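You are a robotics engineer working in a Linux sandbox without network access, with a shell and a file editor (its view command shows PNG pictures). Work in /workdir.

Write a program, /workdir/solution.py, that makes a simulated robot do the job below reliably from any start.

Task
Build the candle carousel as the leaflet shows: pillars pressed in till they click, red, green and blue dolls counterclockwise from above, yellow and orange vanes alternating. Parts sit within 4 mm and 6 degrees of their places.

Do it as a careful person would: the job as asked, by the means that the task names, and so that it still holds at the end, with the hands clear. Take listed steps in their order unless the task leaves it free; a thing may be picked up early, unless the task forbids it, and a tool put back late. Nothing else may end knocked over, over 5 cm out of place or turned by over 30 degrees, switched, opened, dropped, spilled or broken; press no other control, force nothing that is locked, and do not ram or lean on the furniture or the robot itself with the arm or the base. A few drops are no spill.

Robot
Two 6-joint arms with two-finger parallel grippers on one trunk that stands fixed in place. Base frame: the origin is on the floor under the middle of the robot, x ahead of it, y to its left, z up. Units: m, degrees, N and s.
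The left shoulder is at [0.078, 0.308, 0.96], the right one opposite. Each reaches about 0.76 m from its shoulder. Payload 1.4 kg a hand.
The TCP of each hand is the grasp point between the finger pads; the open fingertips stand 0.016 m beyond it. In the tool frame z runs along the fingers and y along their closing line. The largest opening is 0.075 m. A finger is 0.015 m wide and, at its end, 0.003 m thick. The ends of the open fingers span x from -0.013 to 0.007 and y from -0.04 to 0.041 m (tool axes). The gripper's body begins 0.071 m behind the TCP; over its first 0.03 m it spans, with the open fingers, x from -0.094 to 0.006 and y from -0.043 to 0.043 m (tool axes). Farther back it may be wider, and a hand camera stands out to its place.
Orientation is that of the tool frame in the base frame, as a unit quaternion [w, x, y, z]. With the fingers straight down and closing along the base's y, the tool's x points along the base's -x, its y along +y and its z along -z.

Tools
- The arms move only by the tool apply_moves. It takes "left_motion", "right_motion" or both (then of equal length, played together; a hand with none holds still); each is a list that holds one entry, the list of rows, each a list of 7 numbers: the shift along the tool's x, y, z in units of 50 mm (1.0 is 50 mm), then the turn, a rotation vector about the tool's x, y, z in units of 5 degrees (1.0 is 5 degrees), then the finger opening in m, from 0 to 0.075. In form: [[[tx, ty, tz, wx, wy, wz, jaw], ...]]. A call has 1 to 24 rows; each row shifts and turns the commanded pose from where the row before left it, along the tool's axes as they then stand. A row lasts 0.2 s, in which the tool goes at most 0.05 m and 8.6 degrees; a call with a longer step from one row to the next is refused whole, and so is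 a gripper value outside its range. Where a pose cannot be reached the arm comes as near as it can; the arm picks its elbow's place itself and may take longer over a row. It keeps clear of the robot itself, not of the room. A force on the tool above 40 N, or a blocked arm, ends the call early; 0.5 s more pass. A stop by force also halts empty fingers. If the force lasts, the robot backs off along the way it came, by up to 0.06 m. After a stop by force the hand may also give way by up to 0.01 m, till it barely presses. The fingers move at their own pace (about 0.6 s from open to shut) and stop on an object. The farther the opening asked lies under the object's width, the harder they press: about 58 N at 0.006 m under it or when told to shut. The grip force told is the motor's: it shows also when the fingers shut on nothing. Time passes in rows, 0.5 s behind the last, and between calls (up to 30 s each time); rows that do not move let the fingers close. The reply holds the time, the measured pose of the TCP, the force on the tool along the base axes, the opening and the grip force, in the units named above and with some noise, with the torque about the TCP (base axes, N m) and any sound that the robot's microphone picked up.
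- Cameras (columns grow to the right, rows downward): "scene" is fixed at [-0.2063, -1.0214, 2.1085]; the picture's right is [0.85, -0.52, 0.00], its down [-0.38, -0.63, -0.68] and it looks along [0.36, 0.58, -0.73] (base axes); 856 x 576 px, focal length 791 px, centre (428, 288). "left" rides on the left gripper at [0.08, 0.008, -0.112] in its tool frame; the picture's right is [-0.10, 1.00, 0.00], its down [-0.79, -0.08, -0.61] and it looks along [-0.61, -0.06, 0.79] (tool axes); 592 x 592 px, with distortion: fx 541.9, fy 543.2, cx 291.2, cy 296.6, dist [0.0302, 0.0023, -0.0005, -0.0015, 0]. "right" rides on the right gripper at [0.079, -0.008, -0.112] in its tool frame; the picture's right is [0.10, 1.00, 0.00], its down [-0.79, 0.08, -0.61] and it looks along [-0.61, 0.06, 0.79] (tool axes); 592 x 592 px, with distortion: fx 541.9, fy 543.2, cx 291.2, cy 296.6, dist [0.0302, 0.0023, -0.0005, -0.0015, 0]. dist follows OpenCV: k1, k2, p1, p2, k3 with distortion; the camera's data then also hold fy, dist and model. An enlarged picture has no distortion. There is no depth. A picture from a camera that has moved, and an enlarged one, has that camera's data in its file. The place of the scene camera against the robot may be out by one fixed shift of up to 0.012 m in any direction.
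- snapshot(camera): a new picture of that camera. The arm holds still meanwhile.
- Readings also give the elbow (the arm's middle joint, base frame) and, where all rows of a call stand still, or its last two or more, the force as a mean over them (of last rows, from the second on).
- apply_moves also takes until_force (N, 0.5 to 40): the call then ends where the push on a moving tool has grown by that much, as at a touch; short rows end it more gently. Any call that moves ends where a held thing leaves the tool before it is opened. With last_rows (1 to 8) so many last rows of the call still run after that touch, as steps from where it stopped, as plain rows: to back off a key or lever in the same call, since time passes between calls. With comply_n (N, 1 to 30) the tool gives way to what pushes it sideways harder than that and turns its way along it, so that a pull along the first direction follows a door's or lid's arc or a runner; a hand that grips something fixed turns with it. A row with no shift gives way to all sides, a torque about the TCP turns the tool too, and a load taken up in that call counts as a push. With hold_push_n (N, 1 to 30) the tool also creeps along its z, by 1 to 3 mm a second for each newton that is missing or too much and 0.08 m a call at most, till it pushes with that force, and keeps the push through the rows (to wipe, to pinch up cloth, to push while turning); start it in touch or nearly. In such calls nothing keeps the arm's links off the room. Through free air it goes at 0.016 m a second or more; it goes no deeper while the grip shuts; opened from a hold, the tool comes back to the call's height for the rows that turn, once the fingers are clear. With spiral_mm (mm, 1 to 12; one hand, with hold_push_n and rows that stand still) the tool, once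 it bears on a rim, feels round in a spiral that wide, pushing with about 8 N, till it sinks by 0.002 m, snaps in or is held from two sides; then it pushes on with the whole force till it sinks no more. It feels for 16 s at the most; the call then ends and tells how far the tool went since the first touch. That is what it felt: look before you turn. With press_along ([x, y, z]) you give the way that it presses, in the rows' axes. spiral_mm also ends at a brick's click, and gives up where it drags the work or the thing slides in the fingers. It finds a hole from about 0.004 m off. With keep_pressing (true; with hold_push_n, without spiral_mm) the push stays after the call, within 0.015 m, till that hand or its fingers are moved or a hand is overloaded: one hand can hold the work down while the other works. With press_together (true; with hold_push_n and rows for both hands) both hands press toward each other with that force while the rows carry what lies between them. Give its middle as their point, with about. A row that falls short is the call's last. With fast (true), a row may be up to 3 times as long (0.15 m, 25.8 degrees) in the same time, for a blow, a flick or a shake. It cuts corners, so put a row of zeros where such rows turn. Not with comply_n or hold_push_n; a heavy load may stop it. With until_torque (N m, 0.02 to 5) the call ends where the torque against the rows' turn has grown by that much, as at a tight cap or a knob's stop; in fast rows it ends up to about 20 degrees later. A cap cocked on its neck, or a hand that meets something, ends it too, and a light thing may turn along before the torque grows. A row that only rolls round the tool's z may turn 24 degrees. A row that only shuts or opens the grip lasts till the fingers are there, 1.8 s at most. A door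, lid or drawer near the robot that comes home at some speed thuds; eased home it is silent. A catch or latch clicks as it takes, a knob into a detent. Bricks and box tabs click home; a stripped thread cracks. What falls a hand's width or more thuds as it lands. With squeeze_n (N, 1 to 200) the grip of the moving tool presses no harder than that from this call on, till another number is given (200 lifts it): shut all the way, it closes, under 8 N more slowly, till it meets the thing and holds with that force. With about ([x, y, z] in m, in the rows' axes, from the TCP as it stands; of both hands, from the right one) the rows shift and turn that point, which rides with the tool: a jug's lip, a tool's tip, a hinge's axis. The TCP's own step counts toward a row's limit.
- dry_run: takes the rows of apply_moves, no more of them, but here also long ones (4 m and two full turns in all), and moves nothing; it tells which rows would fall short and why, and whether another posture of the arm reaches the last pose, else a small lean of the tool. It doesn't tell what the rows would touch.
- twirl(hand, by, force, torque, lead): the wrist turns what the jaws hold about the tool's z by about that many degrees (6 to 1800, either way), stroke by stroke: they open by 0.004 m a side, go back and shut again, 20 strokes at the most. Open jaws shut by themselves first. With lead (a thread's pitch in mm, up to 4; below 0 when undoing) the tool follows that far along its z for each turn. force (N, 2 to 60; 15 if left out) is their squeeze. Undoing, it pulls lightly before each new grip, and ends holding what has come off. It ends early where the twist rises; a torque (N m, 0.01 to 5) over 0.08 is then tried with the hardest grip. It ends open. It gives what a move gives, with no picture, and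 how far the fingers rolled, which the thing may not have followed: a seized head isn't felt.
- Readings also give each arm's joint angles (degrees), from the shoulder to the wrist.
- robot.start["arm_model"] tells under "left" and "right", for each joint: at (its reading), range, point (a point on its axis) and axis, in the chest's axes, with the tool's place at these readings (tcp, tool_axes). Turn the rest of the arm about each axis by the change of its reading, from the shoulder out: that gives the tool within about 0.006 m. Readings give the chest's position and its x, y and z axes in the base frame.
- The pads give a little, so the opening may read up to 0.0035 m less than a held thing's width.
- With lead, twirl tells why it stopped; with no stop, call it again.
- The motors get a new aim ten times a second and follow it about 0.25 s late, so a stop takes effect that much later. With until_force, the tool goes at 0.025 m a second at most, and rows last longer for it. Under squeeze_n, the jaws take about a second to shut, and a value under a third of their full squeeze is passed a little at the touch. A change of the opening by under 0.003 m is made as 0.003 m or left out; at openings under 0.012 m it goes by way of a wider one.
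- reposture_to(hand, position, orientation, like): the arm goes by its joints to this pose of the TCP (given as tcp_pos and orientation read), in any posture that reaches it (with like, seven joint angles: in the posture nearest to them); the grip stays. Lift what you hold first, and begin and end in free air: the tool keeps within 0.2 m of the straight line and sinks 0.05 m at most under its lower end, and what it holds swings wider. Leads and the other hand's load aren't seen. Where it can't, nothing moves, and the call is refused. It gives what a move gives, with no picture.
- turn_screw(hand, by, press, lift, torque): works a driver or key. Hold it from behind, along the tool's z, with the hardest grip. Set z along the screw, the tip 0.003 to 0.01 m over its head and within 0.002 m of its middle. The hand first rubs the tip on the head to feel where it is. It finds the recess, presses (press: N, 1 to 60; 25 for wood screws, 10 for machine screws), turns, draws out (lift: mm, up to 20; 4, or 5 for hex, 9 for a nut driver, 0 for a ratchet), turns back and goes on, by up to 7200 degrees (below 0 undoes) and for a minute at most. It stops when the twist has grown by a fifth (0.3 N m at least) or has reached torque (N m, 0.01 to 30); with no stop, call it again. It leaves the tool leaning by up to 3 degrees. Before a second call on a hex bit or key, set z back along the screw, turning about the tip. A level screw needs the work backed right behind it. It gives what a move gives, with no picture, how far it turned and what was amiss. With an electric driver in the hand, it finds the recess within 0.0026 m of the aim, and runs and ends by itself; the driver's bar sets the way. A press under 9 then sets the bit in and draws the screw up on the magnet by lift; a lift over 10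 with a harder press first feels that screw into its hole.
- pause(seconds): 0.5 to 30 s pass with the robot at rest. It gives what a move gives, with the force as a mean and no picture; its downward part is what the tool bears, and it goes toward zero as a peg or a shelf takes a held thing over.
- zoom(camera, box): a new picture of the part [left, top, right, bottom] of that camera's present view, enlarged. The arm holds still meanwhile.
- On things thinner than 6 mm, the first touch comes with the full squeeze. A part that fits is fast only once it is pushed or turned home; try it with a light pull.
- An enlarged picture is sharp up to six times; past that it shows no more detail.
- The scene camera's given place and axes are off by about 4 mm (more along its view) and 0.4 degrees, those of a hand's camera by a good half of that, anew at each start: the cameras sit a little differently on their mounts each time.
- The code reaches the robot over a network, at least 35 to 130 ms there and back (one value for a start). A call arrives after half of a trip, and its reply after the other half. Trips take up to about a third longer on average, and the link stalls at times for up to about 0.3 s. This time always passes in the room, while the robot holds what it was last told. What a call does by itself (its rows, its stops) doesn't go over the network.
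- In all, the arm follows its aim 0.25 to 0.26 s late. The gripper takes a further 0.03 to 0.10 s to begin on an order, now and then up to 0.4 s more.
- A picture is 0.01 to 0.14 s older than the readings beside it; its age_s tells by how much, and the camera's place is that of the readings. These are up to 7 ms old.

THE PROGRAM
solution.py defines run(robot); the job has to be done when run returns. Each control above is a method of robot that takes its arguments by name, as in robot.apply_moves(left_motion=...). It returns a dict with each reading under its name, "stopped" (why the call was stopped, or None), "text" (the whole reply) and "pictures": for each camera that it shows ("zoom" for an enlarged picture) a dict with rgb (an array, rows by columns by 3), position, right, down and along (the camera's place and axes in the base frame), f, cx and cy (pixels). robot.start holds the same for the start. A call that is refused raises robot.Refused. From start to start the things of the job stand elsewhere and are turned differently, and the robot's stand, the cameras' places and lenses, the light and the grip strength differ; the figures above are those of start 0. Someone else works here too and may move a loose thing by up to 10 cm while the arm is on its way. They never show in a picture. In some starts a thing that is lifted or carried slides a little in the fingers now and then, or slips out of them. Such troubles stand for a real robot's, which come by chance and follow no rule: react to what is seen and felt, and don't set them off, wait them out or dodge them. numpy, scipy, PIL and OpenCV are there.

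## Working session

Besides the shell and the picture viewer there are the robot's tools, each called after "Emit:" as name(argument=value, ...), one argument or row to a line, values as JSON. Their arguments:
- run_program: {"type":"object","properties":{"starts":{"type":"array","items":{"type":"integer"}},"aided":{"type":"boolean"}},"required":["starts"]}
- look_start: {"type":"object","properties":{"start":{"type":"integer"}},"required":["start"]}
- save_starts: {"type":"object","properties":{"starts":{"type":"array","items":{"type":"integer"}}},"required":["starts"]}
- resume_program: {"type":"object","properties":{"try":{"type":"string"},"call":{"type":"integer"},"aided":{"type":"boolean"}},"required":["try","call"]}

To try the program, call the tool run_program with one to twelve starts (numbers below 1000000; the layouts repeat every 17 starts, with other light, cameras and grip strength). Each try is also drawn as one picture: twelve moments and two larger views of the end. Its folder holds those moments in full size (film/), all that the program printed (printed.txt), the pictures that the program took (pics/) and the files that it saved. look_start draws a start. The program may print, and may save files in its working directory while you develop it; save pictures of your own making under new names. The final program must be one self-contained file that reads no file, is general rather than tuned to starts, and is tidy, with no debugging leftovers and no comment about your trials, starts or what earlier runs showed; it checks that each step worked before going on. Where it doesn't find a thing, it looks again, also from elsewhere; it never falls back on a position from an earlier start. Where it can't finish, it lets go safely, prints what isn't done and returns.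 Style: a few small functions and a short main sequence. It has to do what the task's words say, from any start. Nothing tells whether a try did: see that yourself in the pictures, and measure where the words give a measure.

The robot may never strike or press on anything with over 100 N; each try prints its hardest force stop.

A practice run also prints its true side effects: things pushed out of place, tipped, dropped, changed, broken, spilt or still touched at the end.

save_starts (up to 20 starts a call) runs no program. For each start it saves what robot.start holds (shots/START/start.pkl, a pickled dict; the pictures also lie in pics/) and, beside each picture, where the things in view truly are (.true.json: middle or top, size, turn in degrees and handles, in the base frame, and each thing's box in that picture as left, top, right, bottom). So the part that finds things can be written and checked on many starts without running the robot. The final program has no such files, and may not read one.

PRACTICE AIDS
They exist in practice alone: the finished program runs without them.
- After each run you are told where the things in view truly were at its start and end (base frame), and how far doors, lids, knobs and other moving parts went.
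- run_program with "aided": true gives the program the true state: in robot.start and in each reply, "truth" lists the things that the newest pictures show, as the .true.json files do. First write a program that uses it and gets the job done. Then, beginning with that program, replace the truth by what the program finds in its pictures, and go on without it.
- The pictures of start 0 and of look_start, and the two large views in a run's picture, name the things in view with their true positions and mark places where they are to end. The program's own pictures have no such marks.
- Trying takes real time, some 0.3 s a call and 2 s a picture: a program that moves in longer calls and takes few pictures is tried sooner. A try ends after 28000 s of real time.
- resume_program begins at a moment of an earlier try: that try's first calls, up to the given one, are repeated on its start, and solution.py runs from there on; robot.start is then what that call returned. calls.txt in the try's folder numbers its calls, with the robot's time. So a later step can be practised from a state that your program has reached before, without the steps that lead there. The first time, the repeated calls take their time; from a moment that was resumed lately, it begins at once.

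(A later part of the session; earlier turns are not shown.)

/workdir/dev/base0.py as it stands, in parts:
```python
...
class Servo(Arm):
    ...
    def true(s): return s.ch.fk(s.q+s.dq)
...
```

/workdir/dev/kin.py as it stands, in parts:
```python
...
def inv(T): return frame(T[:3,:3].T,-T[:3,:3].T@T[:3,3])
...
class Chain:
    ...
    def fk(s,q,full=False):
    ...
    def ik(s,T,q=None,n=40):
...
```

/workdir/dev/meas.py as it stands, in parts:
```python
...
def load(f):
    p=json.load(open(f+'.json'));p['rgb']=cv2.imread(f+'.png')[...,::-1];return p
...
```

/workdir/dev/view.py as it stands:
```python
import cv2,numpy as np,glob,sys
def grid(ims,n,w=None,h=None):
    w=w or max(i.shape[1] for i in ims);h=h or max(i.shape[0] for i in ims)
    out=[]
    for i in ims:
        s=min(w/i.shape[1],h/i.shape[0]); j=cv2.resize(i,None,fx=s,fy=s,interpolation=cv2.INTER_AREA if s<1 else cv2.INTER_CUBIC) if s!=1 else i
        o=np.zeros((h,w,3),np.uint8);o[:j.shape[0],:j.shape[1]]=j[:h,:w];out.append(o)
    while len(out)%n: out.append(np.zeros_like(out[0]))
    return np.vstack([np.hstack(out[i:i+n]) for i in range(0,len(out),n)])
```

```bash
cd /workdir/dev; cat > f1.py <<'E'
from kin import *
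np.set_printoptions(precision=2,suppress=True,linewidth=200)
for s in (1,20,44):
    L=pickle.load(open(f'../runs/010_start{s}/log.pkl','rb'));st=pickle.load(open(f'../shots/{s%17}/start.pkl','rb'))
    for h in ('left','right'):
        ch=Chain(st,h);D=[];Tau=[];Q=[];mv=[];q0=None
        for e in L:
            if e[0]!='move' or e[1]!=h: continue
            r=e[3];q=np.radians(r[h+'_joint angles'])[J];qc,ok=ch.ik(e[2][-1],q)
            F=np.r_[r.get(h+'_mean force',r[h+'_force']),r[h+'_torque']];Jm=ch.fk(q,True)[1]
            D.append(qc-q);Tau.append(-Jm.T@F);Q.append(q)
        D=np.array(D);Tau=np.array(Tau);Q=np.array(Q)
        print(s,h,'K',np.array([np.polyfit(D[:,j],Tau[:,j],1)[0] for j in range(6)]),'off',np.array([np.polyfit(D[:,j],Tau[:,j],1)[1] for j in range(6)]))
        M=np.diff(Q,axis=0);D=np.degrees(D[1:-10]);M=np.degrees(M[:-10])
        for sg in (-1,1):
            print('   ',sg,' '.join('%5.2f±%.2f(%d)'%(D[m,j].mean(),D[m,j].std(),m.sum()) if m.any() else '-' for j in range(6) for m in [M[:,j]*sg>.7]))
print(ch.pt,ch.ax,np.degrees(ch.lim),np.degrees(ch.at),ch.T0,sep='\n')
print((inv(ch.T0)@np.c_[ch.pt,np.ones(6)].T).T*1000)
E
python3 f1.py; python3 -c "
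import json
d=json.load(open('/workdir/shots/13/pics/000_scene.true.json'))
print(type(d));
for t in (d if isinstance(d,list) else d['things']): print(t)
" | cut -c1-220; ls ../runs/008_start13/pics | grep png | tr '\n' ' '; ls ../runs/005_start13/pics | grep png | tr '\n' ' '
```

```text
1 left K [ 67.73  60.79  91.55 -13.07   0.27   8.19] off [ 0.1  -0.33 -0.38 -0.28  0.01  0.01]
    -1 -0.33±0.20(4) -1.18±1.52(13) -1.38±0.46(15) -1.41±0.93(24) -1.01±0.12(5) -0.91±0.11(5)
    1  0.36±0.16(4)  1.48±0.25(20)  0.64±0.83(24)  1.51±0.34(14)  1.05±0.24(7)  0.64±0.73(6)
1 right K [55.94 61.53 89.24 -6.1  -1.7  10.59] off [-0.02  0.01 -0.52 -0.18 -0.    0.02]
    -1 -0.26±0.08(4) -2.13±0.31(13) -1.05±0.39(16) -1.63±0.27(24) -0.80±0.17(5) -0.77±0.10(4)
    1  0.29±0.20(6)  1.35±0.25(21)  1.13±0.34(24)  1.31±0.24(14)  0.92±0.17(5)  0.55±0.49(6)
20 left K [64.39 71.45 98.1  -2.75 -0.33  6.73] off [ 0.02 -0.32  0.06 -0.27 -0.   -0.01]
    -1 -0.17±0.22(4) -1.28±1.50(13) -1.72±0.46(16) -0.90±0.93(24) -1.07±0.15(5) -0.79±0.12(5)
    1  0.23±0.09(4)  1.38±0.21(21)  0.43±0.88(23)  1.62±0.29(14)  1.01±0.09(6)  0.54±0.52(6)
20 right K [62.91 60.74 93.62 -6.79 -1.48  9.82] off [ 0.1  -0.16 -0.17 -0.15 -0.02  0.02]
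    -1 -0.37±0.08(5) -2.07±0.31(13) -1.26±0.47(15) -1.33±0.30(24) -1.14±0.09(4) -0.98±0.06(4)
    1  0.34±0.15(6)  1.59±0.23(22)  1.00±0.32(22)  1.15±0.33(12)  1.16±0.14(5)  0.57±0.63(6)
44 left K [63.46 62.09 95.95 -5.49 -0.41  8.06] off [ 0.02  0.15 -0.17  0.07  0.02 -0.01]
    -1 -0.32±0.23(4) -1.22±1.49(13) -1.17±0.50(15) -1.14±0.86(24) -1.01±0.17(6) -0.99±0.13(5)
    1  0.29±0.20(4)  1.51±0.22(21)  0.72±0.76(23)  1.09±0.36(14)  1.04±0.16(6)  0.53±0.68(6)
44 right K [ 58.01  70.92 108.12   1.67  -3.7   10.7 ] off [-0.06 -0.03  0.08  0.02 -0.   -0.  ]
    -1 -0.06±0.21(4) -1.97±0.22(13) -1.24±0.36(15) -1.40±0.27(26) -0.84±0.19(5) -0.71±0.19(4)
    1  0.29±0.25(6)  1.37±0.26(22)  0.72±0.57(24)  1.67±0.20(13)  0.93±0.14(5)  0.61±0.56(7)
[[ 0.06 -0.3   0.92]
 [ 0.08 -0.29  0.96]
 [ 0.1  -0.28  1.22]
 [ 0.33 -0.17  1.26]
 [ 0.37 -0.15  1.19]
 [ 0.33 -0.17  1.15]]
[[ 0.    0.    1.  ]
 [-0.43  0.9   0.  ]
 [-0.43  0.9   0.  ]
 [-0.43  0.9   0.  ]
 [-0.9  -0.43 -0.02]
 [ 0.01  0.02 -1.  ]]
[[-148.  173.]
 [ -88.  118.]
 [   2.  175.]
 [ -88.   88.]
 [   2.  178.]
 [-118.  118.]]
[25.47  6.36 88.17 84.43 89.08 24.73]
[[-1.   -0.01  0.01  0.29]
 [-0.01  1.    0.02 -0.17]
 [-0.01  0.02 -1.    1.02]
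 [ 0.    0.    0.    1.  ]]
[[ 230.69 -131.13   97.97 1000.  ]
 [ 212.18 -121.86   57.44 1000.  ]
 [ 183.05 -103.81 -204.35 1000.  ]
 [ -43.5     1.18 -240.22 1000.  ]
 [ -79.91   16.57 -166.3  1000.  ]
 [ -44.05    0.04 -131.01 1000.  ]]
<class 'dict'>
{'name': 'carousel base', 'centre': [0.522, 0.037, 0.75], 'size': [0.233, 0.233, 0.02], 'yaw': -92.0, 'tilt': 0, 'foot_top_z': [0.74, 0.76], 'box': [373, 181, 485, 278]}
{'name': 'doll turntable', 'centre': [0.406, 0.416, 0.834], 'size': [0.108, 0.108, 0.173], 'yaw': -77.0, 'tilt': 0, 'foot_top_z': [0.747, 0.92], 'handles': [[0.406, 0.416, 0.861]], 'box': [262, 90, 309, 162]}
{'name': 'red carousel doll', 'centre': [0.507, 0.221, 0.773], 'size': [0.026, 0.026, 0.066], 'yaw': -84.0, 'tilt': 0, 'foot_top_z': [0.74, 0.806], 'box': [366, 161, 378, 185]}
{'name': 'green carousel doll', 'centre': [0.526, 0.342, 0.773], 'size': [0.026, 0.026, 0.066], 'yaw': -90.0, 'tilt': 0, 'foot_top_z': [0.74, 0.806], 'box': [342, 125, 355, 149]}
{'name': 'blue carousel doll', 'centre': [0.525, 0.27, 0.773], 'size': [0.026, 0.026, 0.066], 'yaw': -88.0, 'tilt': 0, 'foot_top_z': [0.74, 0.806], 'box': [360, 144, 372, 168]}
{'name': 'carousel bridge', 'centre': [0.615, 0.285, 0.747], 'size': [0.18, 0.026, 0.015], 'yaw': -57.0, 'tilt': 0, 'foot_top_z': [0.74, 0.755], 'box': [357, 126, 430, 154]}
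{'name': 'rotor hub', 'centre': [0.574, 0.489, 0.762], 'size': [0.075, 0.075, 0.044], 'yaw': -86.0, 'tilt': 0, 'foot_top_z': [0.74, 0.784], 'handles': [[0.574, 0.489, 0.77]], 'box': [315, 85, 347, 113]}
{'name': 'yellow vane', 'centre': [0.419, -0.173, 0.766], 'size': [0.096, 0.038, 0.039], 'yaw': 7.0, 'tilt': 2, 'foot_top_z': [0.745, 0.787], 'box': [436, 299, 476, 341]}
{'name': 'orange vane', 'centre': [0.425, -0.223, 0.766], 'size': [0.096, 0.038, 0.039], 'yaw': 7.0, 'tilt': 2, 'foot_top_z': [0.745, 0.787], 'box': [455, 316, 496, 359]}
{'name': 'yellow vane', 'centre': [0.444, -0.372, 0.766], 'size': [0.096, 0.038, 0.039], 'yaw': 7.0, 'tilt': 2, 'foot_top_z': [0.745, 0.787], 'box': [517, 368, 559, 411]}
{'name': 'orange vane', 'centre': [0.431, -0.273, 0.766], 'size': [0.096, 0.038, 0.039], 'yaw': 7.0, 'tilt': 2, 'foot_top_z': [0.745, 0.787], 'box': [475, 333, 516, 376]}
{'name': 'yellow vane', 'centre': [0.45, -0.421, 0.766], 'size': [0.096, 0.038, 0.039], 'yaw': 7.0, 'tilt': 2, 'foot_top_z': [0.745, 0.787], 'box': [553, 387, 581, 409]}
{'name': 'orange vane', 'centre': [0.437, -0.322, 0.766], 'size': [0.096, 0.038, 0.039], 'yaw': 7.0, 'tilt': 2, 'foot_top_z': [0.745, 0.787], 'box': [496, 350, 537, 395]}
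{'name': 'tea light', 'centre': [0.512, -0.126, 0.748], 'size': [0.038, 0.038, 0.016], 'yaw': -94.0, 'tilt': 0, 'foot_top_z': [0.74, 0.756], 'box': [466, 273, 485, 293]}
{'name': 'tea light', 'centre': [0.517, -0.2, 0.748], 'size': [0.038, 0.038, 0.016], 'yaw': -58.0, 'tilt': 0, 'foot_top_z': [0.74, 0.756], 'box': [491, 297, 512, 317]}
{'name': 'tea light', 'centre': [0.611, -0.177, 0.748], 'size': [0.038, 0.038, 0.016], 'yaw': -128.0, 'tilt': 0, 'foot_top_z': [0.74, 0.756], 'box': [518, 263, 538, 283]}
000_left.png 000_right.png 000_scene.png 006_left.png 012_left.png 016_left.png 024_right.png 025_zoom.png 039_left.png 045_left.png 049_left.png 055_right.png 056_zoom.png 060_right.png 061_zoom.png 076_left.png 082_left.png 086_left.png 092_right.png 093_zoom.png 096_right.png 097_zoom.png 112_right.png 118_right.png 121_right.png 128_left.png 129_zoom.png 142_right.png 148_right.png 151_right.png 158_left.png 159_zoom.png 162_left.png 163_zoom.png 180_left.png 185_left.png 188_left.png 195_right.png 196_zoom.png 209_left.png 215_left.png 218_left.png 225_right.png 226_zoom.png 000_left.png 000_right.png 000_scene.png 006_zoom.png 007_left.png 010_zoom.png 011_left.png 013_zoom.png 014_left.png 015_right.png 020_left.png 023_left.png 027_left.png 030_left.png 033_left.png 037_left.png 040_left.png 044_left.png 047_left.png 050_left.png 053_left.png 125_right.png 128_right.png 131_right.png 135_right.png 138_right.png 141_right.png 145_right.png 148_right.png 151_right.png 155_right.png 
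```

```bash
cd /workdir/dev; python3 -c "
from view import *
d='../runs/008_start13/pics/'
L=[6,12,16,24,25,39,45,49,55,56,60,61,76,82,86,92,93,96,97,112,118,121,128,129,142,148,151,158,159,162]
ims=[]
for i in L:
    m=cv2.imread(glob.glob(d+'%03d_*.png'%i)[0]);cv2.putText(m,str(i),(10,50),0,1.8,(0,0,255),4);ims.append(m)
cv2.imwrite('/tmp/v/a.png',grid(ims,6,270,270))
"
```

```text
(no output)
```

View /tmp/v/a.png

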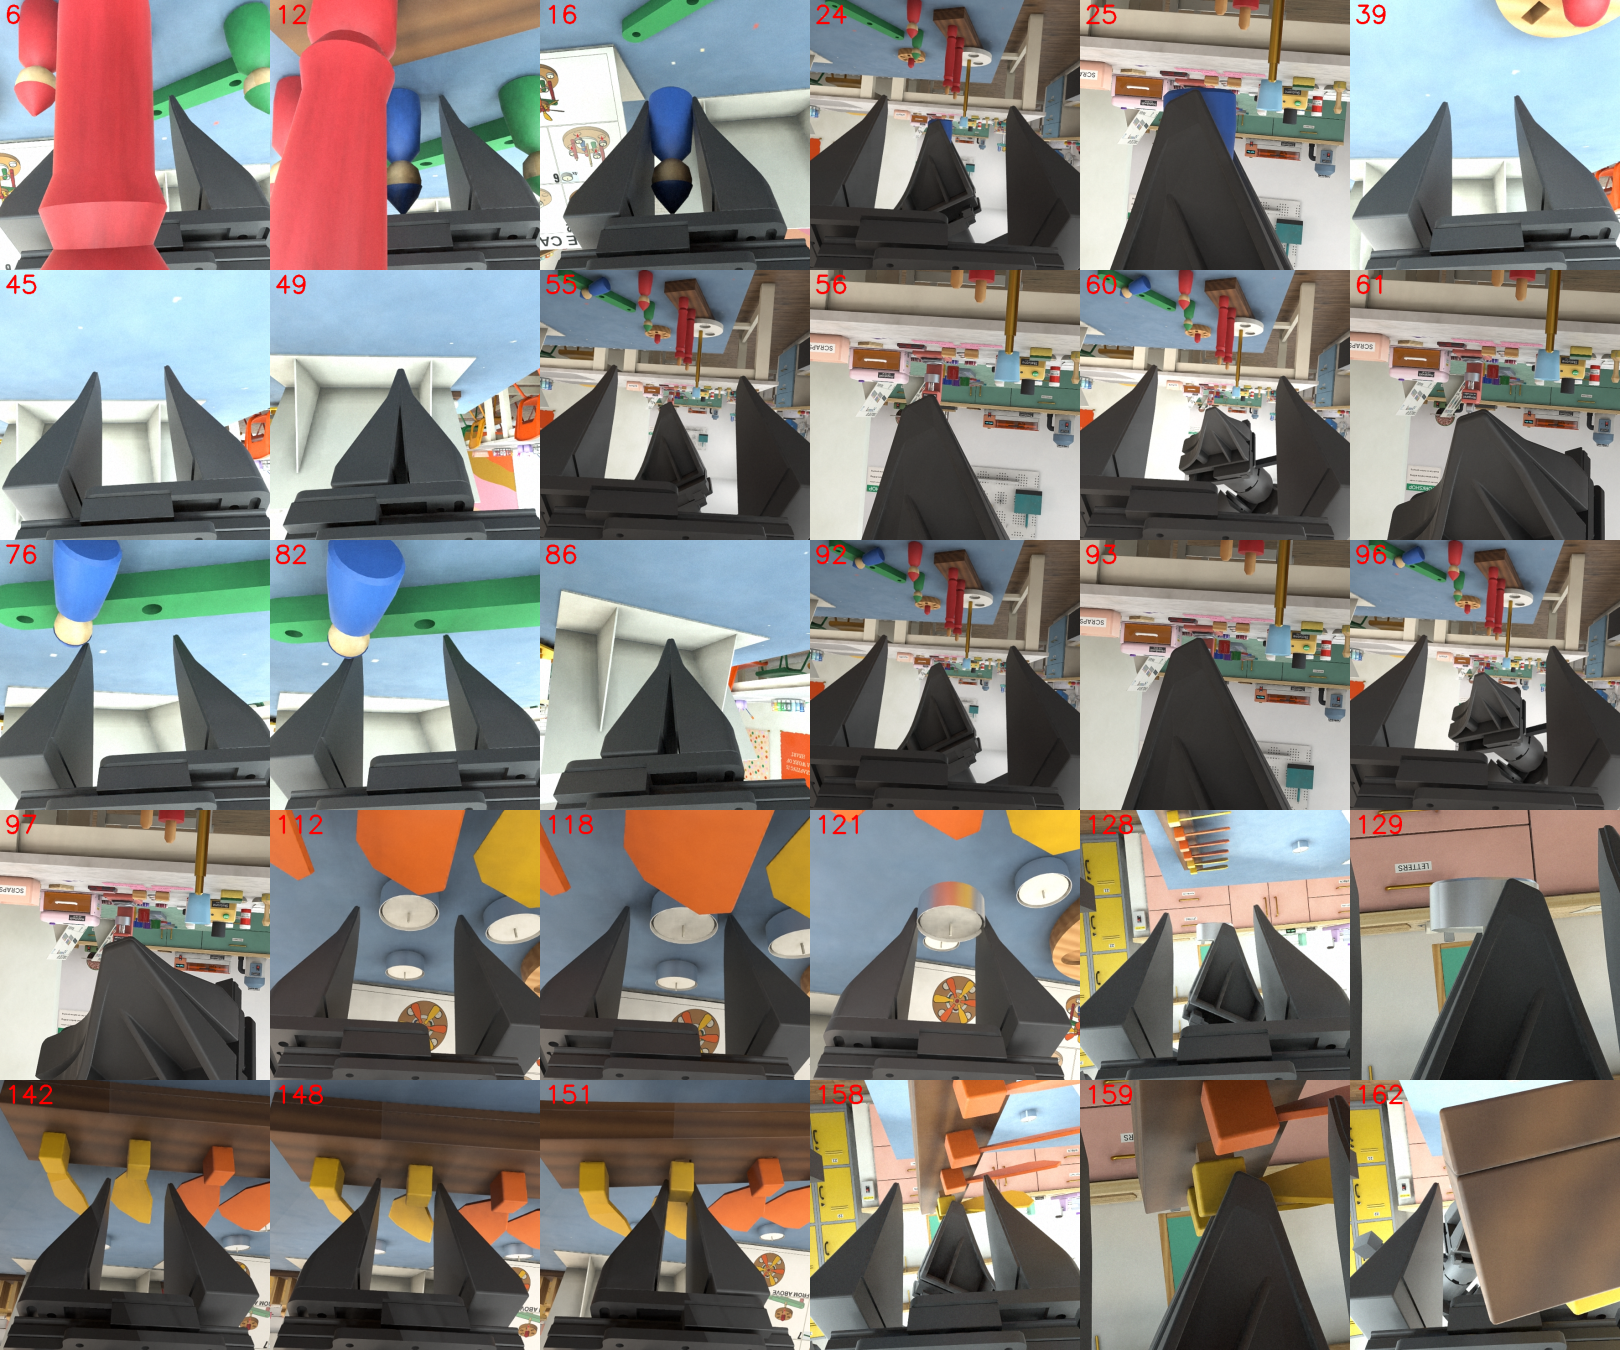

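```bash
cd /workdir/dev; python3 -c "
from view import *
R=lambda r,i:cv2.imread(glob.glob('../runs/%s_start13/pics/%03d_*.png'%(r,i))[0])
ims=[R('010',83)[20:240,200:420],R('010',14)[0:260,0:320],R('010',23)[40:300,60:400],R('008',159),R('010',85),R('010',89)[180:380,220:420]]
cv2.imwrite('/tmp/v/a.png',grid(ims,3,560,560))
"; cat ../runs/010_start13/pics/009_zoom.json; echo; cat ../runs/010_start13/pics/008_left.json; python3 -c "
import json,collections
S=collections.defaultdict(set)
for s in range(17):
    d=json.load(open(f'/workdir/shots/{s}/pics/000_scene.true.json'))['things']
    for t in d: S[t['name']].add(tuple(t.get('size',())))
print(dict(S))
"
```

```text
{"position": [0.4276, 0.0426, 0.8299], "right": [-0.8743, 0.4854, 0.0103], "down": [0.0564, 0.0805, 0.9951], "along": [0.4822, 0.8706, -0.0977], "f": 1338.3, "cx": 283.8, "cy": 581.4, "age_s": 0.103}
{"position": [0.4277, 0.0425, 0.8302], "right": [-0.8743, 0.4854, 0.0103], "down": [0.0565, 0.0806, 0.9951], "along": [0.4822, 0.8706, -0.0979], "f": 541.9, "cx": 291.2, "cy": 296.6, "fy": 543.2, "dist": [0.0302, 0.0023, -0.0005, -0.0015, 0], "model": "radial", "age_s": 0.113}{'carousel base': {(0.233, 0.233, 0.02)}, 'doll turntable': {(0.108, 0.108, 0.173)}, 'green carousel doll': {(0.026, 0.026, 0.066)}, 'carousel bridge': {(0.18, 0.026, 0.015)}, 'rotor hub': {(0.075, 0.075, 0.044)}, 'yellow vane': {(0.096, 0.038, 0.039)}, 'orange vane': {(0.096, 0.038, 0.039)}, 'tea light': {(0.038, 0.038, 0.016)}, 'turned pillar': {(0.018, 0.018, 0.144)}, 'red carousel doll': {(0.026, 0.026, 0.066)}, 'blue carousel doll': {(0.026, 0.026, 0.066)}}
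```

View /tmp/v/a.png

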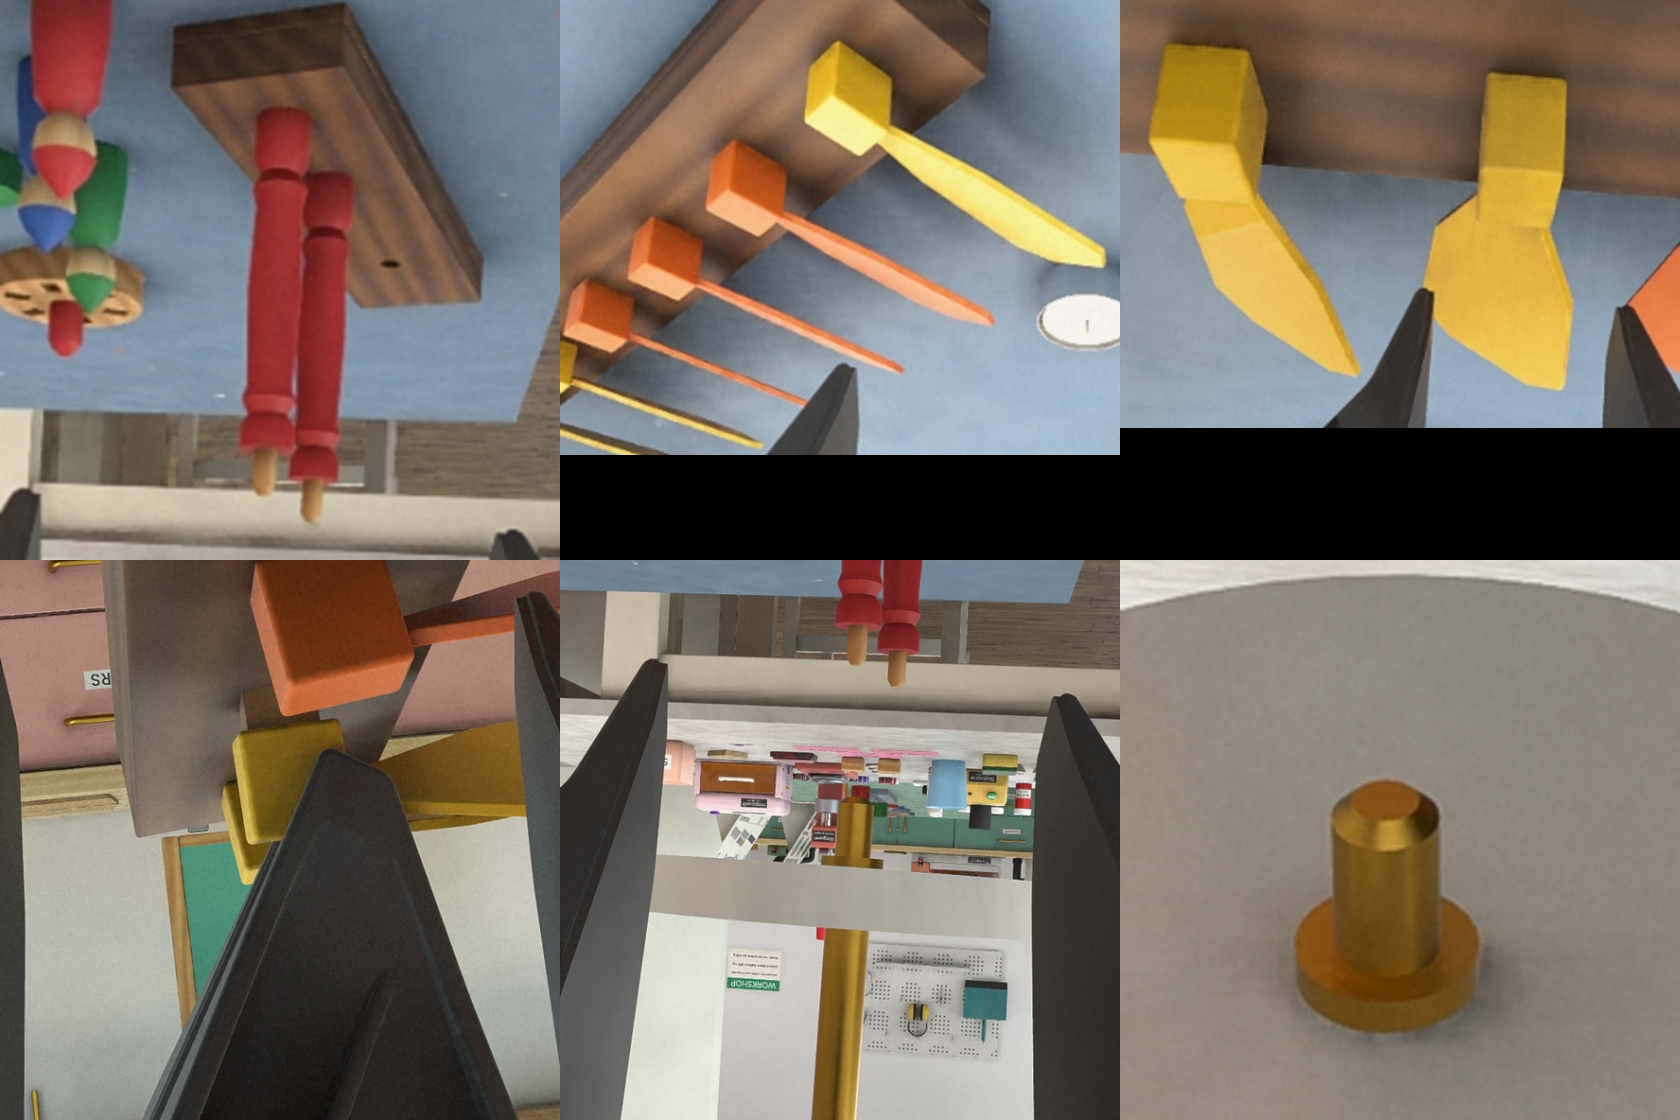

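```bash
mkdir -p /workdir/src; cd /workdir/src; cat > a_geom.py <<'E'
"""Builds the candle carousel in the leaflet's order.

The parts are known by their shapes. Their outlines are fitted to the camera pictures, and one
Kalman filter keeps the parts' poses together with the errors of the arms and cameras. Each part
is picked up, lined up over its seat by sight, eased in, and checked after letting go.
Shapes are written in millimetres; all else is in metres and radians unless a name says otherwise.
"""
import cv2
import numpy as np
from scipy.spatial import ConvexHull
from scipy.spatial.transform import Rotation

MM, DEG = 1e-3, np.pi / 180
TABLE = 0.74
UP = np.array([0.0, 0.0, 1.0])


# ---------------------------------------------------------------- poses

def rotvec(matrix):
    return Rotation.from_matrix(matrix).as_rotvec()


def pose(shift=(0, 0, 0), turn=(0, 0, 0)):
    """The 4 x 4 pose with this translation and rotation vector."""
    out = np.eye(4)
    out[:3, :3], out[:3, 3] = cv2.Rodrigues(np.array(turn, float))[0], shift
    return out


def spot(x, y, z, yaw=0.0):
    """An upright pose, from millimetres and degrees."""
    return pose(np.array([x, y, z]) * MM, UP * yaw * DEG)


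def inv(frame):
    return np.linalg.inv(frame)


def carry(frame, points):
    return points @ frame[:3, :3].T + frame[:3, 3]


def yaw_of(frame):
    return np.arctan2(frame[1, 0], frame[0, 0])


def lean_of(frame):
    return np.arccos(min(1.0, frame[2, 2]))


def wrap(angle, period=2 * np.pi):
    return (angle + period / 2) % period - period / 2


def unit(vectors):
    return vectors / (np.linalg.norm(vectors, axis=-1, keepdims=True) + 1e-12)


# ---------------------------------------------------------------- shapes

def ring(radius, z, x=0.0, y=0.0):
    angle = np.linspace(0, 2 * np.pi, 4 * int(2 + 2.5 * radius ** 0.5), endpoint=False)
    return np.c_[x + radius * np.cos(angle), y + radius * np.sin(angle), np.full(len(angle), z)]


def lathe(*profile):
    """Corners of a convex turned solid, from (radius, height) pairs."""
    widest = max(radius for radius, _ in profile)
    return np.vstack([ring(widest, z) * [radius / widest, radius / widest, 1] for radius, z in profile])


def box(xs, ys, zs):
    return np.array([[x, y, z] for x in xs for y in ys for z in zs], float)


def turned(points, degrees):
    return carry(spot(0, 0, 0, degrees), np.array(points, float))


class Shape:
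    """Convex solids, each with a colour, and the rims of upward holes; kept as short edge pieces."""

    def __init__(self, solids, rims=()):
        self.hulls, pieces = [], []
        for corners, colour in solids:
            corners = np.array(corners, float) * MM
            hull = ConvexHull(corners)
            self.hulls.append((corners, np.unique(hull.equations.round(7), axis=0)))
            face, k = np.nonzero(hull.neighbors > np.arange(len(hull.neighbors))[:, None])
            normals = hull.equations[face, :3], hull.equations[hull.neighbors[face, k], :3]
            ends = corners[hull.simplices[face, (k + 1) % 3]], corners[hull.simplices[face, (k + 2) % 3]]
            bent = (normals[0] * normals[1]).sum(1) < 0.99999
            pieces.append(self.cut(*(part[bent] for part in ends + normals), colour))
        for loop, colour in rims:
            loop = np.array(loop, float) * MM
            inward = unit(loop.mean(0) - (loop + np.roll(loop, 1, 0)) / 2)
            pieces.append(self.cut(loop, np.roll(loop, 1, 0), np.tile(UP, (len(loop), 1)), inward, colour, True))
        (self.points, self.steps, self.first, self.second,
         self.colour, self.rim) = (np.concatenate(column) for column in zip(*pieces))
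        self.sharp = (self.first * self.second).sum(1) < 0.6
        self.middle = (self.points.min(0) + self.points.max(0)) / 2
        self.radius = np.linalg.norm(self.points - self.middle, axis=1).max()

    @staticmethod
    def cut(start, end, first, second, colour, rim=False):
        counts = np.ceil(np.linalg.norm(end - start, axis=1) / (1.5 * MM)).astype(int)
        edge = np.repeat(np.arange(len(counts)), counts)
        steps = ((end - start) / counts[:, None])[edge]
        along = np.concatenate([np.arange(count) + 0.5 for count in counts])[:, None]
        return (start[edge] + along * steps, steps, first[edge], second[edge],
                np.full(len(edge), list(COLOURS).index(colour)), np.full(len(edge), rim))


E
cat > b_shapes.py <<'E'
# hue, hue tolerance (degrees), least saturation
COLOURS = {"red": (355, 13, 0.35), "green": (140, 30, 0.3), "blue": (222, 16, 0.45), "yellow": (50, 12, 0.35),
           "orange": (20, 10, 0.45), "wood": (35, 22, 0.12), "white": None, "any": None}

PILLAR_SPAN, LIGHT_SPAN, DOLL_SPAN, SLOT_SPAN = 74.4, 90.4, 34.1, 26.0


def doll_shape(colour):
    return Shape([(lathe((12.2, 0), (13, 0.8), (13, 12), (10, 35), (6, 40)), colour),
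                  (lathe((6, 40), (8.5, 43), (9.3, 47), (8.5, 51)), "wood"),
                  (lathe((9.5, 51), (7, 58), (0.8, 66)), colour)])


def vane_shape(colour):
    outline = [(7, 2), (45, 19), (70, 20), (88, 8)]
    blade = [(x, side * w * np.cos(0.6) + t * np.sin(0.6), 13 + side * w * np.sin(0.6) - t * np.cos(0.6))
             for x, w in outline for side in (-1, 1) for t in (-1, 1)]
    return Shape([(box((-7.5, 7.5), (-6.5, 6.5), (0, 17)), colour), (blade, colour),
                  (box((-6, 6), (-3.5, 3.5), (-12, 0)), "any")])


def finger_shape(side):
    tip = [(3, 0, 16), (-6, 0, 16), (3, 3, 16), (-6, 3, 16), (5, 0, -5), (-26, 0, -5), (5, 9, -5), (-26, 9, -5)]
    root = tip[4:] + [(x, y, z) for x in (6, -85) for y in (0, 35) for z in (-58, -71)]
    return Shape([(np.array(part) * [1, side, 1], "any") for part in (tip, root)])


BASE = Shape([(lathe((118.6, 0), (118.6, 20)), "wood")],
             [(ring(4.1, 20), "wood")] + [(ring(5, 20, x), "wood") for x in (-PILLAR_SPAN, PILLAR_SPAN)]
             + [(turned(ring(19.75, 20, LIGHT_SPAN), a), "wood") for a in range(45, 360, 90)])
TURNTABLE = Shape([(lathe((55.2, 2.5), (55.2, 15)), "white"), (lathe((4.5, 15), (4.5, 144)), "wood"),
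                   (lathe((3.25, 144), (3.25, 158), (2.2, 159)), "wood"),
                   (lathe((2.3, -14), (3.75, -12.5), (3.75, 2.5)), "wood")],
                  [(turned(ring(13.45, 15, DOLL_SPAN), a), "white") for a in (0, 120, 240)])
PILLAR = Shape([(lathe((3, -12), (4.5, -10.5), (4.5, 0)), "wood"),
                (lathe((9, 0), (9, 13), (6.5, 17)), "red"), (lathe((6.5, 17), (9, 21), (7.8, 26)), "red"),
                (lathe((7.8, 26), (8.6, 50), (7.3, 96)), "red"), (lathe((7.3, 96), (8.6, 101), (6.5, 105)), "red"),
                (lathe((6.5, 105), (9, 110), (9, 118)), "red"), (lathe((3.5, 118), (3.5, 130), (1.8, 132)), "wood")])
LIGHT = Shape([(lathe((19, 0), (19, 16)), "any")])
BRIDGE = Shape([(np.vstack([ring(13, z, x) for x in (-77, 77) for z in (0, 15)]), "green")],
               [(ring(5.65, 15), "green")] + [(ring(4.55, 15, x), "green") for x in (-PILLAR_SPAN, PILLAR_SPAN)])
HUB = Shape([(lathe((38.7, 0), (38.7, 20)), "wood"), (lathe((7.5, 20), (7.5, 38), (5, 42), (1, 44)), "red")],
            [(turned([(SLOT_SPAN + x, y, 20) for x, y in ((-6.5, -4), (6.5, -4), (6.5, 4), (-6.5, 4))], a), "wood")
             for a in range(0, 360, 60)])
HOLDER = Shape([(box((-40, 185), (-30, 30), (0, 20)), "any")])
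RACK = Shape([(box((-20, 20), (-150, 150), (0, 18)), "any")])
PALM = Shape([(box((-94, 6), (-50, 50), (-100, -71)), "any"), (lathe((32, -100), (32, -200)) + [-44, 0, 0], "any")])


E
cat > c_world.py <<'E'
# ---------------------------------------------------------------- what is known, and how well

class Node:
    """A frame that hangs on another one, with six error terms in the filter."""

    def __init__(self, world, parent=None, local=np.eye(4), spread=np.zeros(6)):
        self.world, self.terms = world, slice(6 * len(world.nodes), 6 * len(world.nodes) + 6)
        world.nodes.append(self)
        world.cov = np.pad(world.cov, (0, 6))
        self.hang(parent, local, spread)

    def hang(self, parent, local, spread):
        """Starts anew at this pose on the parent, forgetting what was known."""
        self.parent, self.local = parent, local
        self.world.cov[self.terms], self.world.cov[:, self.terms] = 0, 0
        self.loosen(spread)

    def loosen(self, spread):
        self.world.cov[self.terms, self.terms] += np.diag(np.square(spread))

    def correct(self, step):
        self.local = self.local @ pose(step[:3], step[3:])

    @property
    def frame(self):
        return self.local if self.parent is None else self.parent.frame @ self.local

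    @property
    def place(self):
        return self.frame[:3, 3]

    def twists(self, about):
        """How each error term of the filter shifts and turns this frame, seen at a point."""
        out = np.zeros((6, len(self.world.cov))) if self.parent is None else self.parent.twists(about)
        frame = self.frame
        axes = frame[:3, :3]
        out[:3, self.terms] = np.c_[axes, np.cross(axes.T, about - frame[:3, 3]).T]
        out[3:, self.terms] = np.c_[np.zeros((3, 3)), axes]
        return out

    def hangs_on(self, node):
        return self is node or (self.parent is not None and self.parent.hangs_on(node))


def spread(across, height=0.0, lean=0.0, yaw=0.0):
    """Six standard deviations, from millimetres and degrees."""
    return np.array([across * MM, across * MM, height * MM, lean * DEG, lean * DEG, yaw * DEG])


class Thing(Node):
    """A node with a shape. It counts in pictures and plans once it has been found."""

    def __init__(self, world, name, shape, *hanging):
        super().__init__(world, *hanging)
        self.name, self.shape, self.found = name, shape, False
        world.things.append(self)

    def family(self):
        return [thing for thing in self.world.things if thing.hangs_on(self)]


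class World:
    def __init__(self):
        self.nodes, self.things, self.cov = [], [], np.zeros((0, 0))

    def correct(self, step):
        for node in self.nodes:
            if step[node.terms].any():
                node.correct(step[node.terms])


# ---------------------------------------------------------------- seeing

class View:
    """One picture, and the fitting of shapes to it."""

    def __init__(self, picture, camera):
        self.camera, self.world = camera, camera.world
        self.focal, self.centre = picture["f"], np.array([picture["cx"], picture["cy"]])
        rgb = np.ascontiguousarray(picture["rgb"], np.uint8)
        self.size = np.array(rgb.shape[1::-1])
        if "dist" in picture:
            lens, ideal = (np.array([[self.focal, 0, self.centre[0]], [0, fy, self.centre[1]], [0, 0, 1]])
                           for fy in (picture.get("fy", self.focal), self.focal))
            maps = cv2.initUndistortRectifyMap(lens, np.array(picture["dist"], float), None, ideal,
                                               rgb.shape[1::-1], cv2.CV_32FC1)
            rgb = cv2.remap(rgb, *maps, cv2.INTER_CUBIC, borderMode=cv2.BORDER_REPLICATE)
        self.rgb = cv2.GaussianBlur(rgb.astype(np.float32) / 255, (0, 0), 0.8)
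        self.lab = cv2.cvtColor(self.rgb, cv2.COLOR_RGB2Lab) * np.float32([0.7, 1, 1])
        hue, saturation, value = cv2.split(cv2.cvtColor(self.rgb, cv2.COLOR_RGB2HSV))
        likeness = [np.exp(-0.5 * (wrap(hue - mean, 360) / width) ** 4) * np.clip((saturation - least) / 0.15 + 0.5, 0, 1)
                    for mean, width, least in filter(None, COLOURS.values())]
        likeness += [np.clip((0.4 - saturation) / 0.15, 0, 1) * np.clip(value / 0.2 - 1, 0, 1), np.ones_like(hue)]
        self.likeness, self.blurred = np.dstack(likeness).astype(np.float32), {}

    def project(self, points, frame=None):
        seen = carry(inv(self.camera.frame) if frame is None else frame, points)
        return self.centre + self.focal * seen[..., :2] / np.maximum(seen[..., 2:], 0.01)

    def hidden(self, points, pixels, owner):
        """Which of these points lie behind some solid."""
        out, eye = np.zeros(len(points), bool), self.camera.frame
        for thing in self.world.things:
            if not (thing.found or thing is owner):
                continue
            frame = thing.frame
            to_eye, to_thing = inv(eye) @ frame, inv(frame)
            margin = -0.2 * MM if thing is owner else 0.6 * MM
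            for corners, planes in thing.shape.hulls:
                outline = self.project(corners, to_eye)
                near = np.flatnonzero(~out & (pixels > outline.min(0) - 4).all(1) & (pixels < outline.max(0) + 4).all(1))
                if len(near):
                    start = planes[:, :3] @ carry(to_thing, eye[:3, 3]) + planes[:, 3] - margin
                    slope = carry(to_thing, points[near]) @ planes[:, :3].T + planes[:, 3] - margin - start
                    cross = -start / np.where(slope == 0, 1e-12, slope)
                    enter, leave = np.where(slope < 0, cross, 0).max(1), np.where(slope >= 0, cross, 1).min(1)
                    out[near] = enter < leave
        return out

    def outline(self, thing):
        """Visible edge points of a thing: their places, outward normals in the picture, colours and weights."""
        shape, frame = thing.shape, thing.frame
        to_eye = inv(self.camera.frame) @ frame
        sight = inv(to_eye)[:3, 3] - shape.points
        first, second = (sight * shape.first).sum(1) > 0, (sight * shape.second).sum(1) > 0
        border = np.where(shape.rim, first, first != second)
        keep = np.flatnonzero(border | (shape.sharp & first & second))
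        pixels = self.project(shape.points[keep], to_eye)
        tangents = self.project(shape.points[keep] + shape.steps[keep], to_eye) - pixels
        inside = ((pixels > 5) & (pixels < self.size - 6)).all(1) & (carry(to_eye, shape.points[keep])[:, 2] > 0.03)
        spaced = np.diff(np.cumsum(np.linalg.norm(tangents, axis=1) * inside) // 3, prepend=0) > 0
        keep, pixels, tangents = keep[spaced], pixels[spaced], tangents[spaced]
        outward = shape.second[keep] + shape.first[keep] * ~shape.rim[keep, None]
        normals = unit(tangents[:, ::-1] * [1, -1])
        normals *= np.sign((normals * (self.project(shape.points[keep] + outward * MM, to_eye) - pixels)).sum(1))[:, None]
        points = carry(frame, shape.points[keep])
        shown = ~self.hidden(points, pixels, thing)
        return points[shown], normals[shown], shape.colour[keep[shown]], np.where(border[keep[shown]], 1, 0.4)

    def leverage(self, points, normals, about):
        """How far a twist about a point moves these edge points along their normals, in pixels."""
        eye = self.camera.frame
        seen = carry(inv(eye), points)
        push = np.c_[normals, -(normals * seen[:, :2]).sum(1) / seen[:, 2]] * self.focal / seen[:, 2:] @ eye[:3, :3].T
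        return np.c_[push, np.cross(points - about, push)]

    def contrast(self, pixels, normals, colours, reach):
        """From 0 to 1: how much each place looks like an edge with the right colour inside it."""
        if reach not in self.blurred:
            self.blurred[reach] = [cv2.GaussianBlur(image, (0, 0), reach / 2.5).reshape(self.size.prod(), -1)
                                   for image in (self.lab, self.likeness)]
        lab, likeness = self.blurred[reach]
        inner, outer = (np.clip(pixels + side * reach * normals + 0.5, 0, self.size - 1).astype(int) @ [1, self.size[0]]
                        for side in (-1, 1))
        step = lab.take(inner, 0) - lab.take(outer, 0)
        step = np.einsum("...i,...i", step, step)
        return step / (step + 60) * (0.1 + 0.9 * likeness[inner, colours])

    def search(self, edges, about, cov):
        """The twist, within this covariance, that lays the edges best on the picture: coarse to fine."""
        random = np.random.default_rng(0)
        pick = random.permutation(len(edges[0]))[:110]
        points, normals, colours, weights = (column[pick] for column in edges)
        values, vectors = np.linalg.eigh(cov)
        root = vectors * np.sqrt(np.maximum(values, 0))
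        _, sigma, turn = np.linalg.svd(self.leverage(points, normals, about) @ root / len(points) ** 0.5, False)
        root, sigma = root @ turn.T, sigma + 1e-9
        size = np.linalg.norm(self.project(points).std(0))
        reach = 1.5
        while np.maximum(1, 5 * sigma / reach).prod() > 1000 and reach < size / 5:
            reach *= 2
        tries = random.uniform(-2.8, 2.8, (int(np.clip(3 * np.maximum(1, 5 * sigma / reach).prod(), 200, 40000)), 6))
        tries[0] = 0
        eye = inv(self.camera.frame)
        while True:
            tries *= sigma > reach / 6
            scores = -0.003 * (tries ** 2).sum(1)
            for k in range(0, len(tries), 2000):
                twists = tries[k:k + 2000] @ root.T
                moved = (points - about) @ Rotation.from_rotvec(-twists[:, 3:]).as_matrix() + (about + twists[:, None, :3])
                scores[k:k + 2000] += self.contrast(self.project(moved, eye), normals, colours, reach) @ weights / weights.sum()
            best = tries[np.argsort(-scores)[:40]]
            if reach <= 1.5 and (len(tries) == 800 or sigma[0] < 2):
                return root @ best[0]
            tries = np.vstack([best, np.repeat(best, 19, 0) + random.normal(size=(760, 6)) * np.minimum(0.4 * reach / sigma, 0.8)])
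            reach = max(1.5, reach / 2)

    def snap(self, pixels, normals, reach):
        """The offset along each normal to the nearest good edge in the picture, and that edge's strength."""
        offsets = np.arange(-reach - 1.5, reach + 1.6, 0.5)
        lines = pixels[:, None] + offsets[:, None] * normals[:, None]
        profile = sum(cv2.remap(self.lab, np.float32(lines + k * normals[:, None, ::-1] * [1, -1]), None, cv2.INTER_LINEAR,
                                borderMode=cv2.BORDER_REPLICATE) for k in (-1.5, 0, 1.5)) / 3
        slope = np.linalg.norm(profile[:, 4:] - profile[:, :-4], axis=2)
        left, middle, right = slope[:, :-2], slope[:, 1:-1], slope[:, 2:]
        peaks = np.where((middle >= left) & (middle > right), middle, 0)
        at = np.arange(len(pixels)), (np.sqrt(peaks) * np.exp(-(offsets[3:-3] / reach) ** 2)).argmax(1)
        fine = 0.25 * (right - left)[at] / np.maximum((2 * middle - left - right)[at], 1e-6)
        return offsets[3:-3][at[1]] + np.clip(fine, -0.5, 0.5), peaks[at]

    def relative(self, thing, about):
        return thing.twists(about) - self.camera.twists(about)

    def fit(self, thing, least=0.45, group=None):
        """Corrects the filter by the thing's outline. Gives the share of it that was seen (None if out of view)."""
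        world, group = self.world, group or [thing]
        edges = [np.concatenate(column) for column in zip(*map(self.outline, group))]
        if edges[3].sum() < 14:
            return None
        before, about = [node.local for node in world.nodes], edges[0].mean(0)
        relative = self.relative(thing, about)
        cov = relative @ world.cov @ relative.T + np.diag(spread(0.1, 0.1, 0.1, 0.1) ** 2)
        gain = world.cov @ relative.T @ np.linalg.inv(cov)
        coarse = self.search(edges, about, cov)
        world.correct(gain @ coarse)
        points, normals, colours, weights = (np.concatenate(column) for column in zip(*map(self.outline, group)))
        share, twist = 0.0, np.zeros(6)
        if weights.sum() >= 10:
            about = about + coarse[:3]
            pixels, lever = self.project(points), self.leverage(points, normals, about)
            for reach in (4, 3, 3, 2, 2, 2):
                offsets, strength = self.snap(pixels + normals * (lever @ twist)[:, None], normals, reach)
                trust = weights * strength ** 2 / (strength ** 2 + 9) / (1 + (2.5 * offsets / reach) ** 2) ** 2
                known = lever.T * trust @ lever
                twist = np.linalg.solve(known + np.linalg.inv(cov),
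                                        lever.T * trust @ (offsets + lever @ twist) - np.linalg.solve(cov, coarse))
            match = self.contrast(pixels + normals * (lever @ twist)[:, None], normals, colours, 1.5)
            share = np.sqrt(match * np.exp(-(offsets / 1.3) ** 2)) * (strength > 0) @ weights / weights.sum()
        if share < least:
            for node, local in zip(world.nodes, before):
                node.local = local
            return share
        world.correct(gain @ twist)
        world.cov -= gain @ (cov - np.linalg.inv(known + np.linalg.inv(cov))) @ gain.T
        return share


E
cat > /workdir/dev/build.py <<'E'
import glob
open('/workdir/dev/core.py','w').write(''.join(open(f).read() for f in sorted(glob.glob('/workdir/src/[a-z]_*.py'))).rstrip()+'\n')
E
cd /workdir/dev; python3 build.py; time python3 -c "
import core
for n in 'BASE TURNTABLE PILLAR LIGHT BRIDGE HUB RACK'.split(): print(n,len(getattr(core,n).points))"; python3 -c "
import json
for s in range(17):
    d=json.load(open(f'/workdir/shots/{s}/pics/000_scene.true.json'))['things']
    f=lambda n:[(t['centre'][:2],t['yaw']) for t in d if n in t['name']]
    print(s,len(d),f('base'),f('bridge'),f('turnt'),f('pillar'))
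"
```

```text
BASE 3284
TURNTABLE 4624
PILLAR 4500
LIGHT 720
BRIDGE 1132
HUB 2276
RACK 960
0 16 [([0.562, 0.048], -90.0)] [([0.639, 0.271], -74.0)] [([0.415, 0.415], -104.0)] [([0.392, 0.323], -104.0)]
1 16 [([0.545, 0.051], -91.0)] [([0.57, 0.286], -84.0)] [([0.4, 0.423], -81.0)] []
2 16 [([0.551, 0.04], -86.0)] [([0.646, 0.302], -87.0)] [([0.423, 0.415], -78.0)] []
3 16 [([0.549, 0.037], -91.0)] [([0.656, 0.288], -93.0)] [([0.386, 0.371], -73.0)] []
4 16 [([0.553, 0.04], -87.0)] [([0.624, 0.295], -62.0)] [([0.42, 0.426], -83.0)] []
5 16 [([0.565, 0.049], -90.0)] [([0.587, 0.274], -84.0)] [([0.379, 0.343], -86.0)] []
6 16 [([0.542, 0.04], -91.0)] [([0.568, 0.264], -90.0)] [([0.397, 0.404], -72.0)] []
7 16 [([0.57, 0.03], -90.0)] [([0.588, 0.256], -94.0)] [([0.418, 0.386], -95.0)] []
8 16 [([0.541, 0.043], -84.0)] [([0.661, 0.302], -122.0)] [([0.417, 0.428], -96.0)] []
9 16 [([0.542, 0.038], -88.0)] [([0.584, 0.264], -90.0)] [([0.411, 0.418], -93.0)] []
10 16 [([0.57, 0.03], -90.0)] [([0.589, 0.301], -81.0)] [([0.419, 0.36], -100.0)] []
11 16 [([0.55, 0.039], -84.0)] [([0.584, 0.285], -94.0)] [([0.423, 0.401], -98.0)] []
12 16 [([0.564, 0.043], -88.0)] [([0.638, 0.273], -94.0)] [([0.375, 0.34], -92.0)] []
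13 16 [([0.522, 0.037], -92.0)] [([0.615, 0.285], -57.0)] [([0.406, 0.416], -77.0)] []
14 16 [([0.556, 0.046], -85.0)] [([0.64, 0.302], -99.0)] [([0.424, 0.404], -97.0)] []
15 16 [([0.533, 0.045], -94.0)] [([0.618, 0.279], -93.0)] [([0.424, 0.382], -95.0)] []
16 16 [([0.531, 0.046], -92.0)] [([0.693, 0.291], -98.0)] [([0.423, 0.423], -101.0)] []
real	0m0.397s
user	0m0.485s
sys	0m0.041s
```

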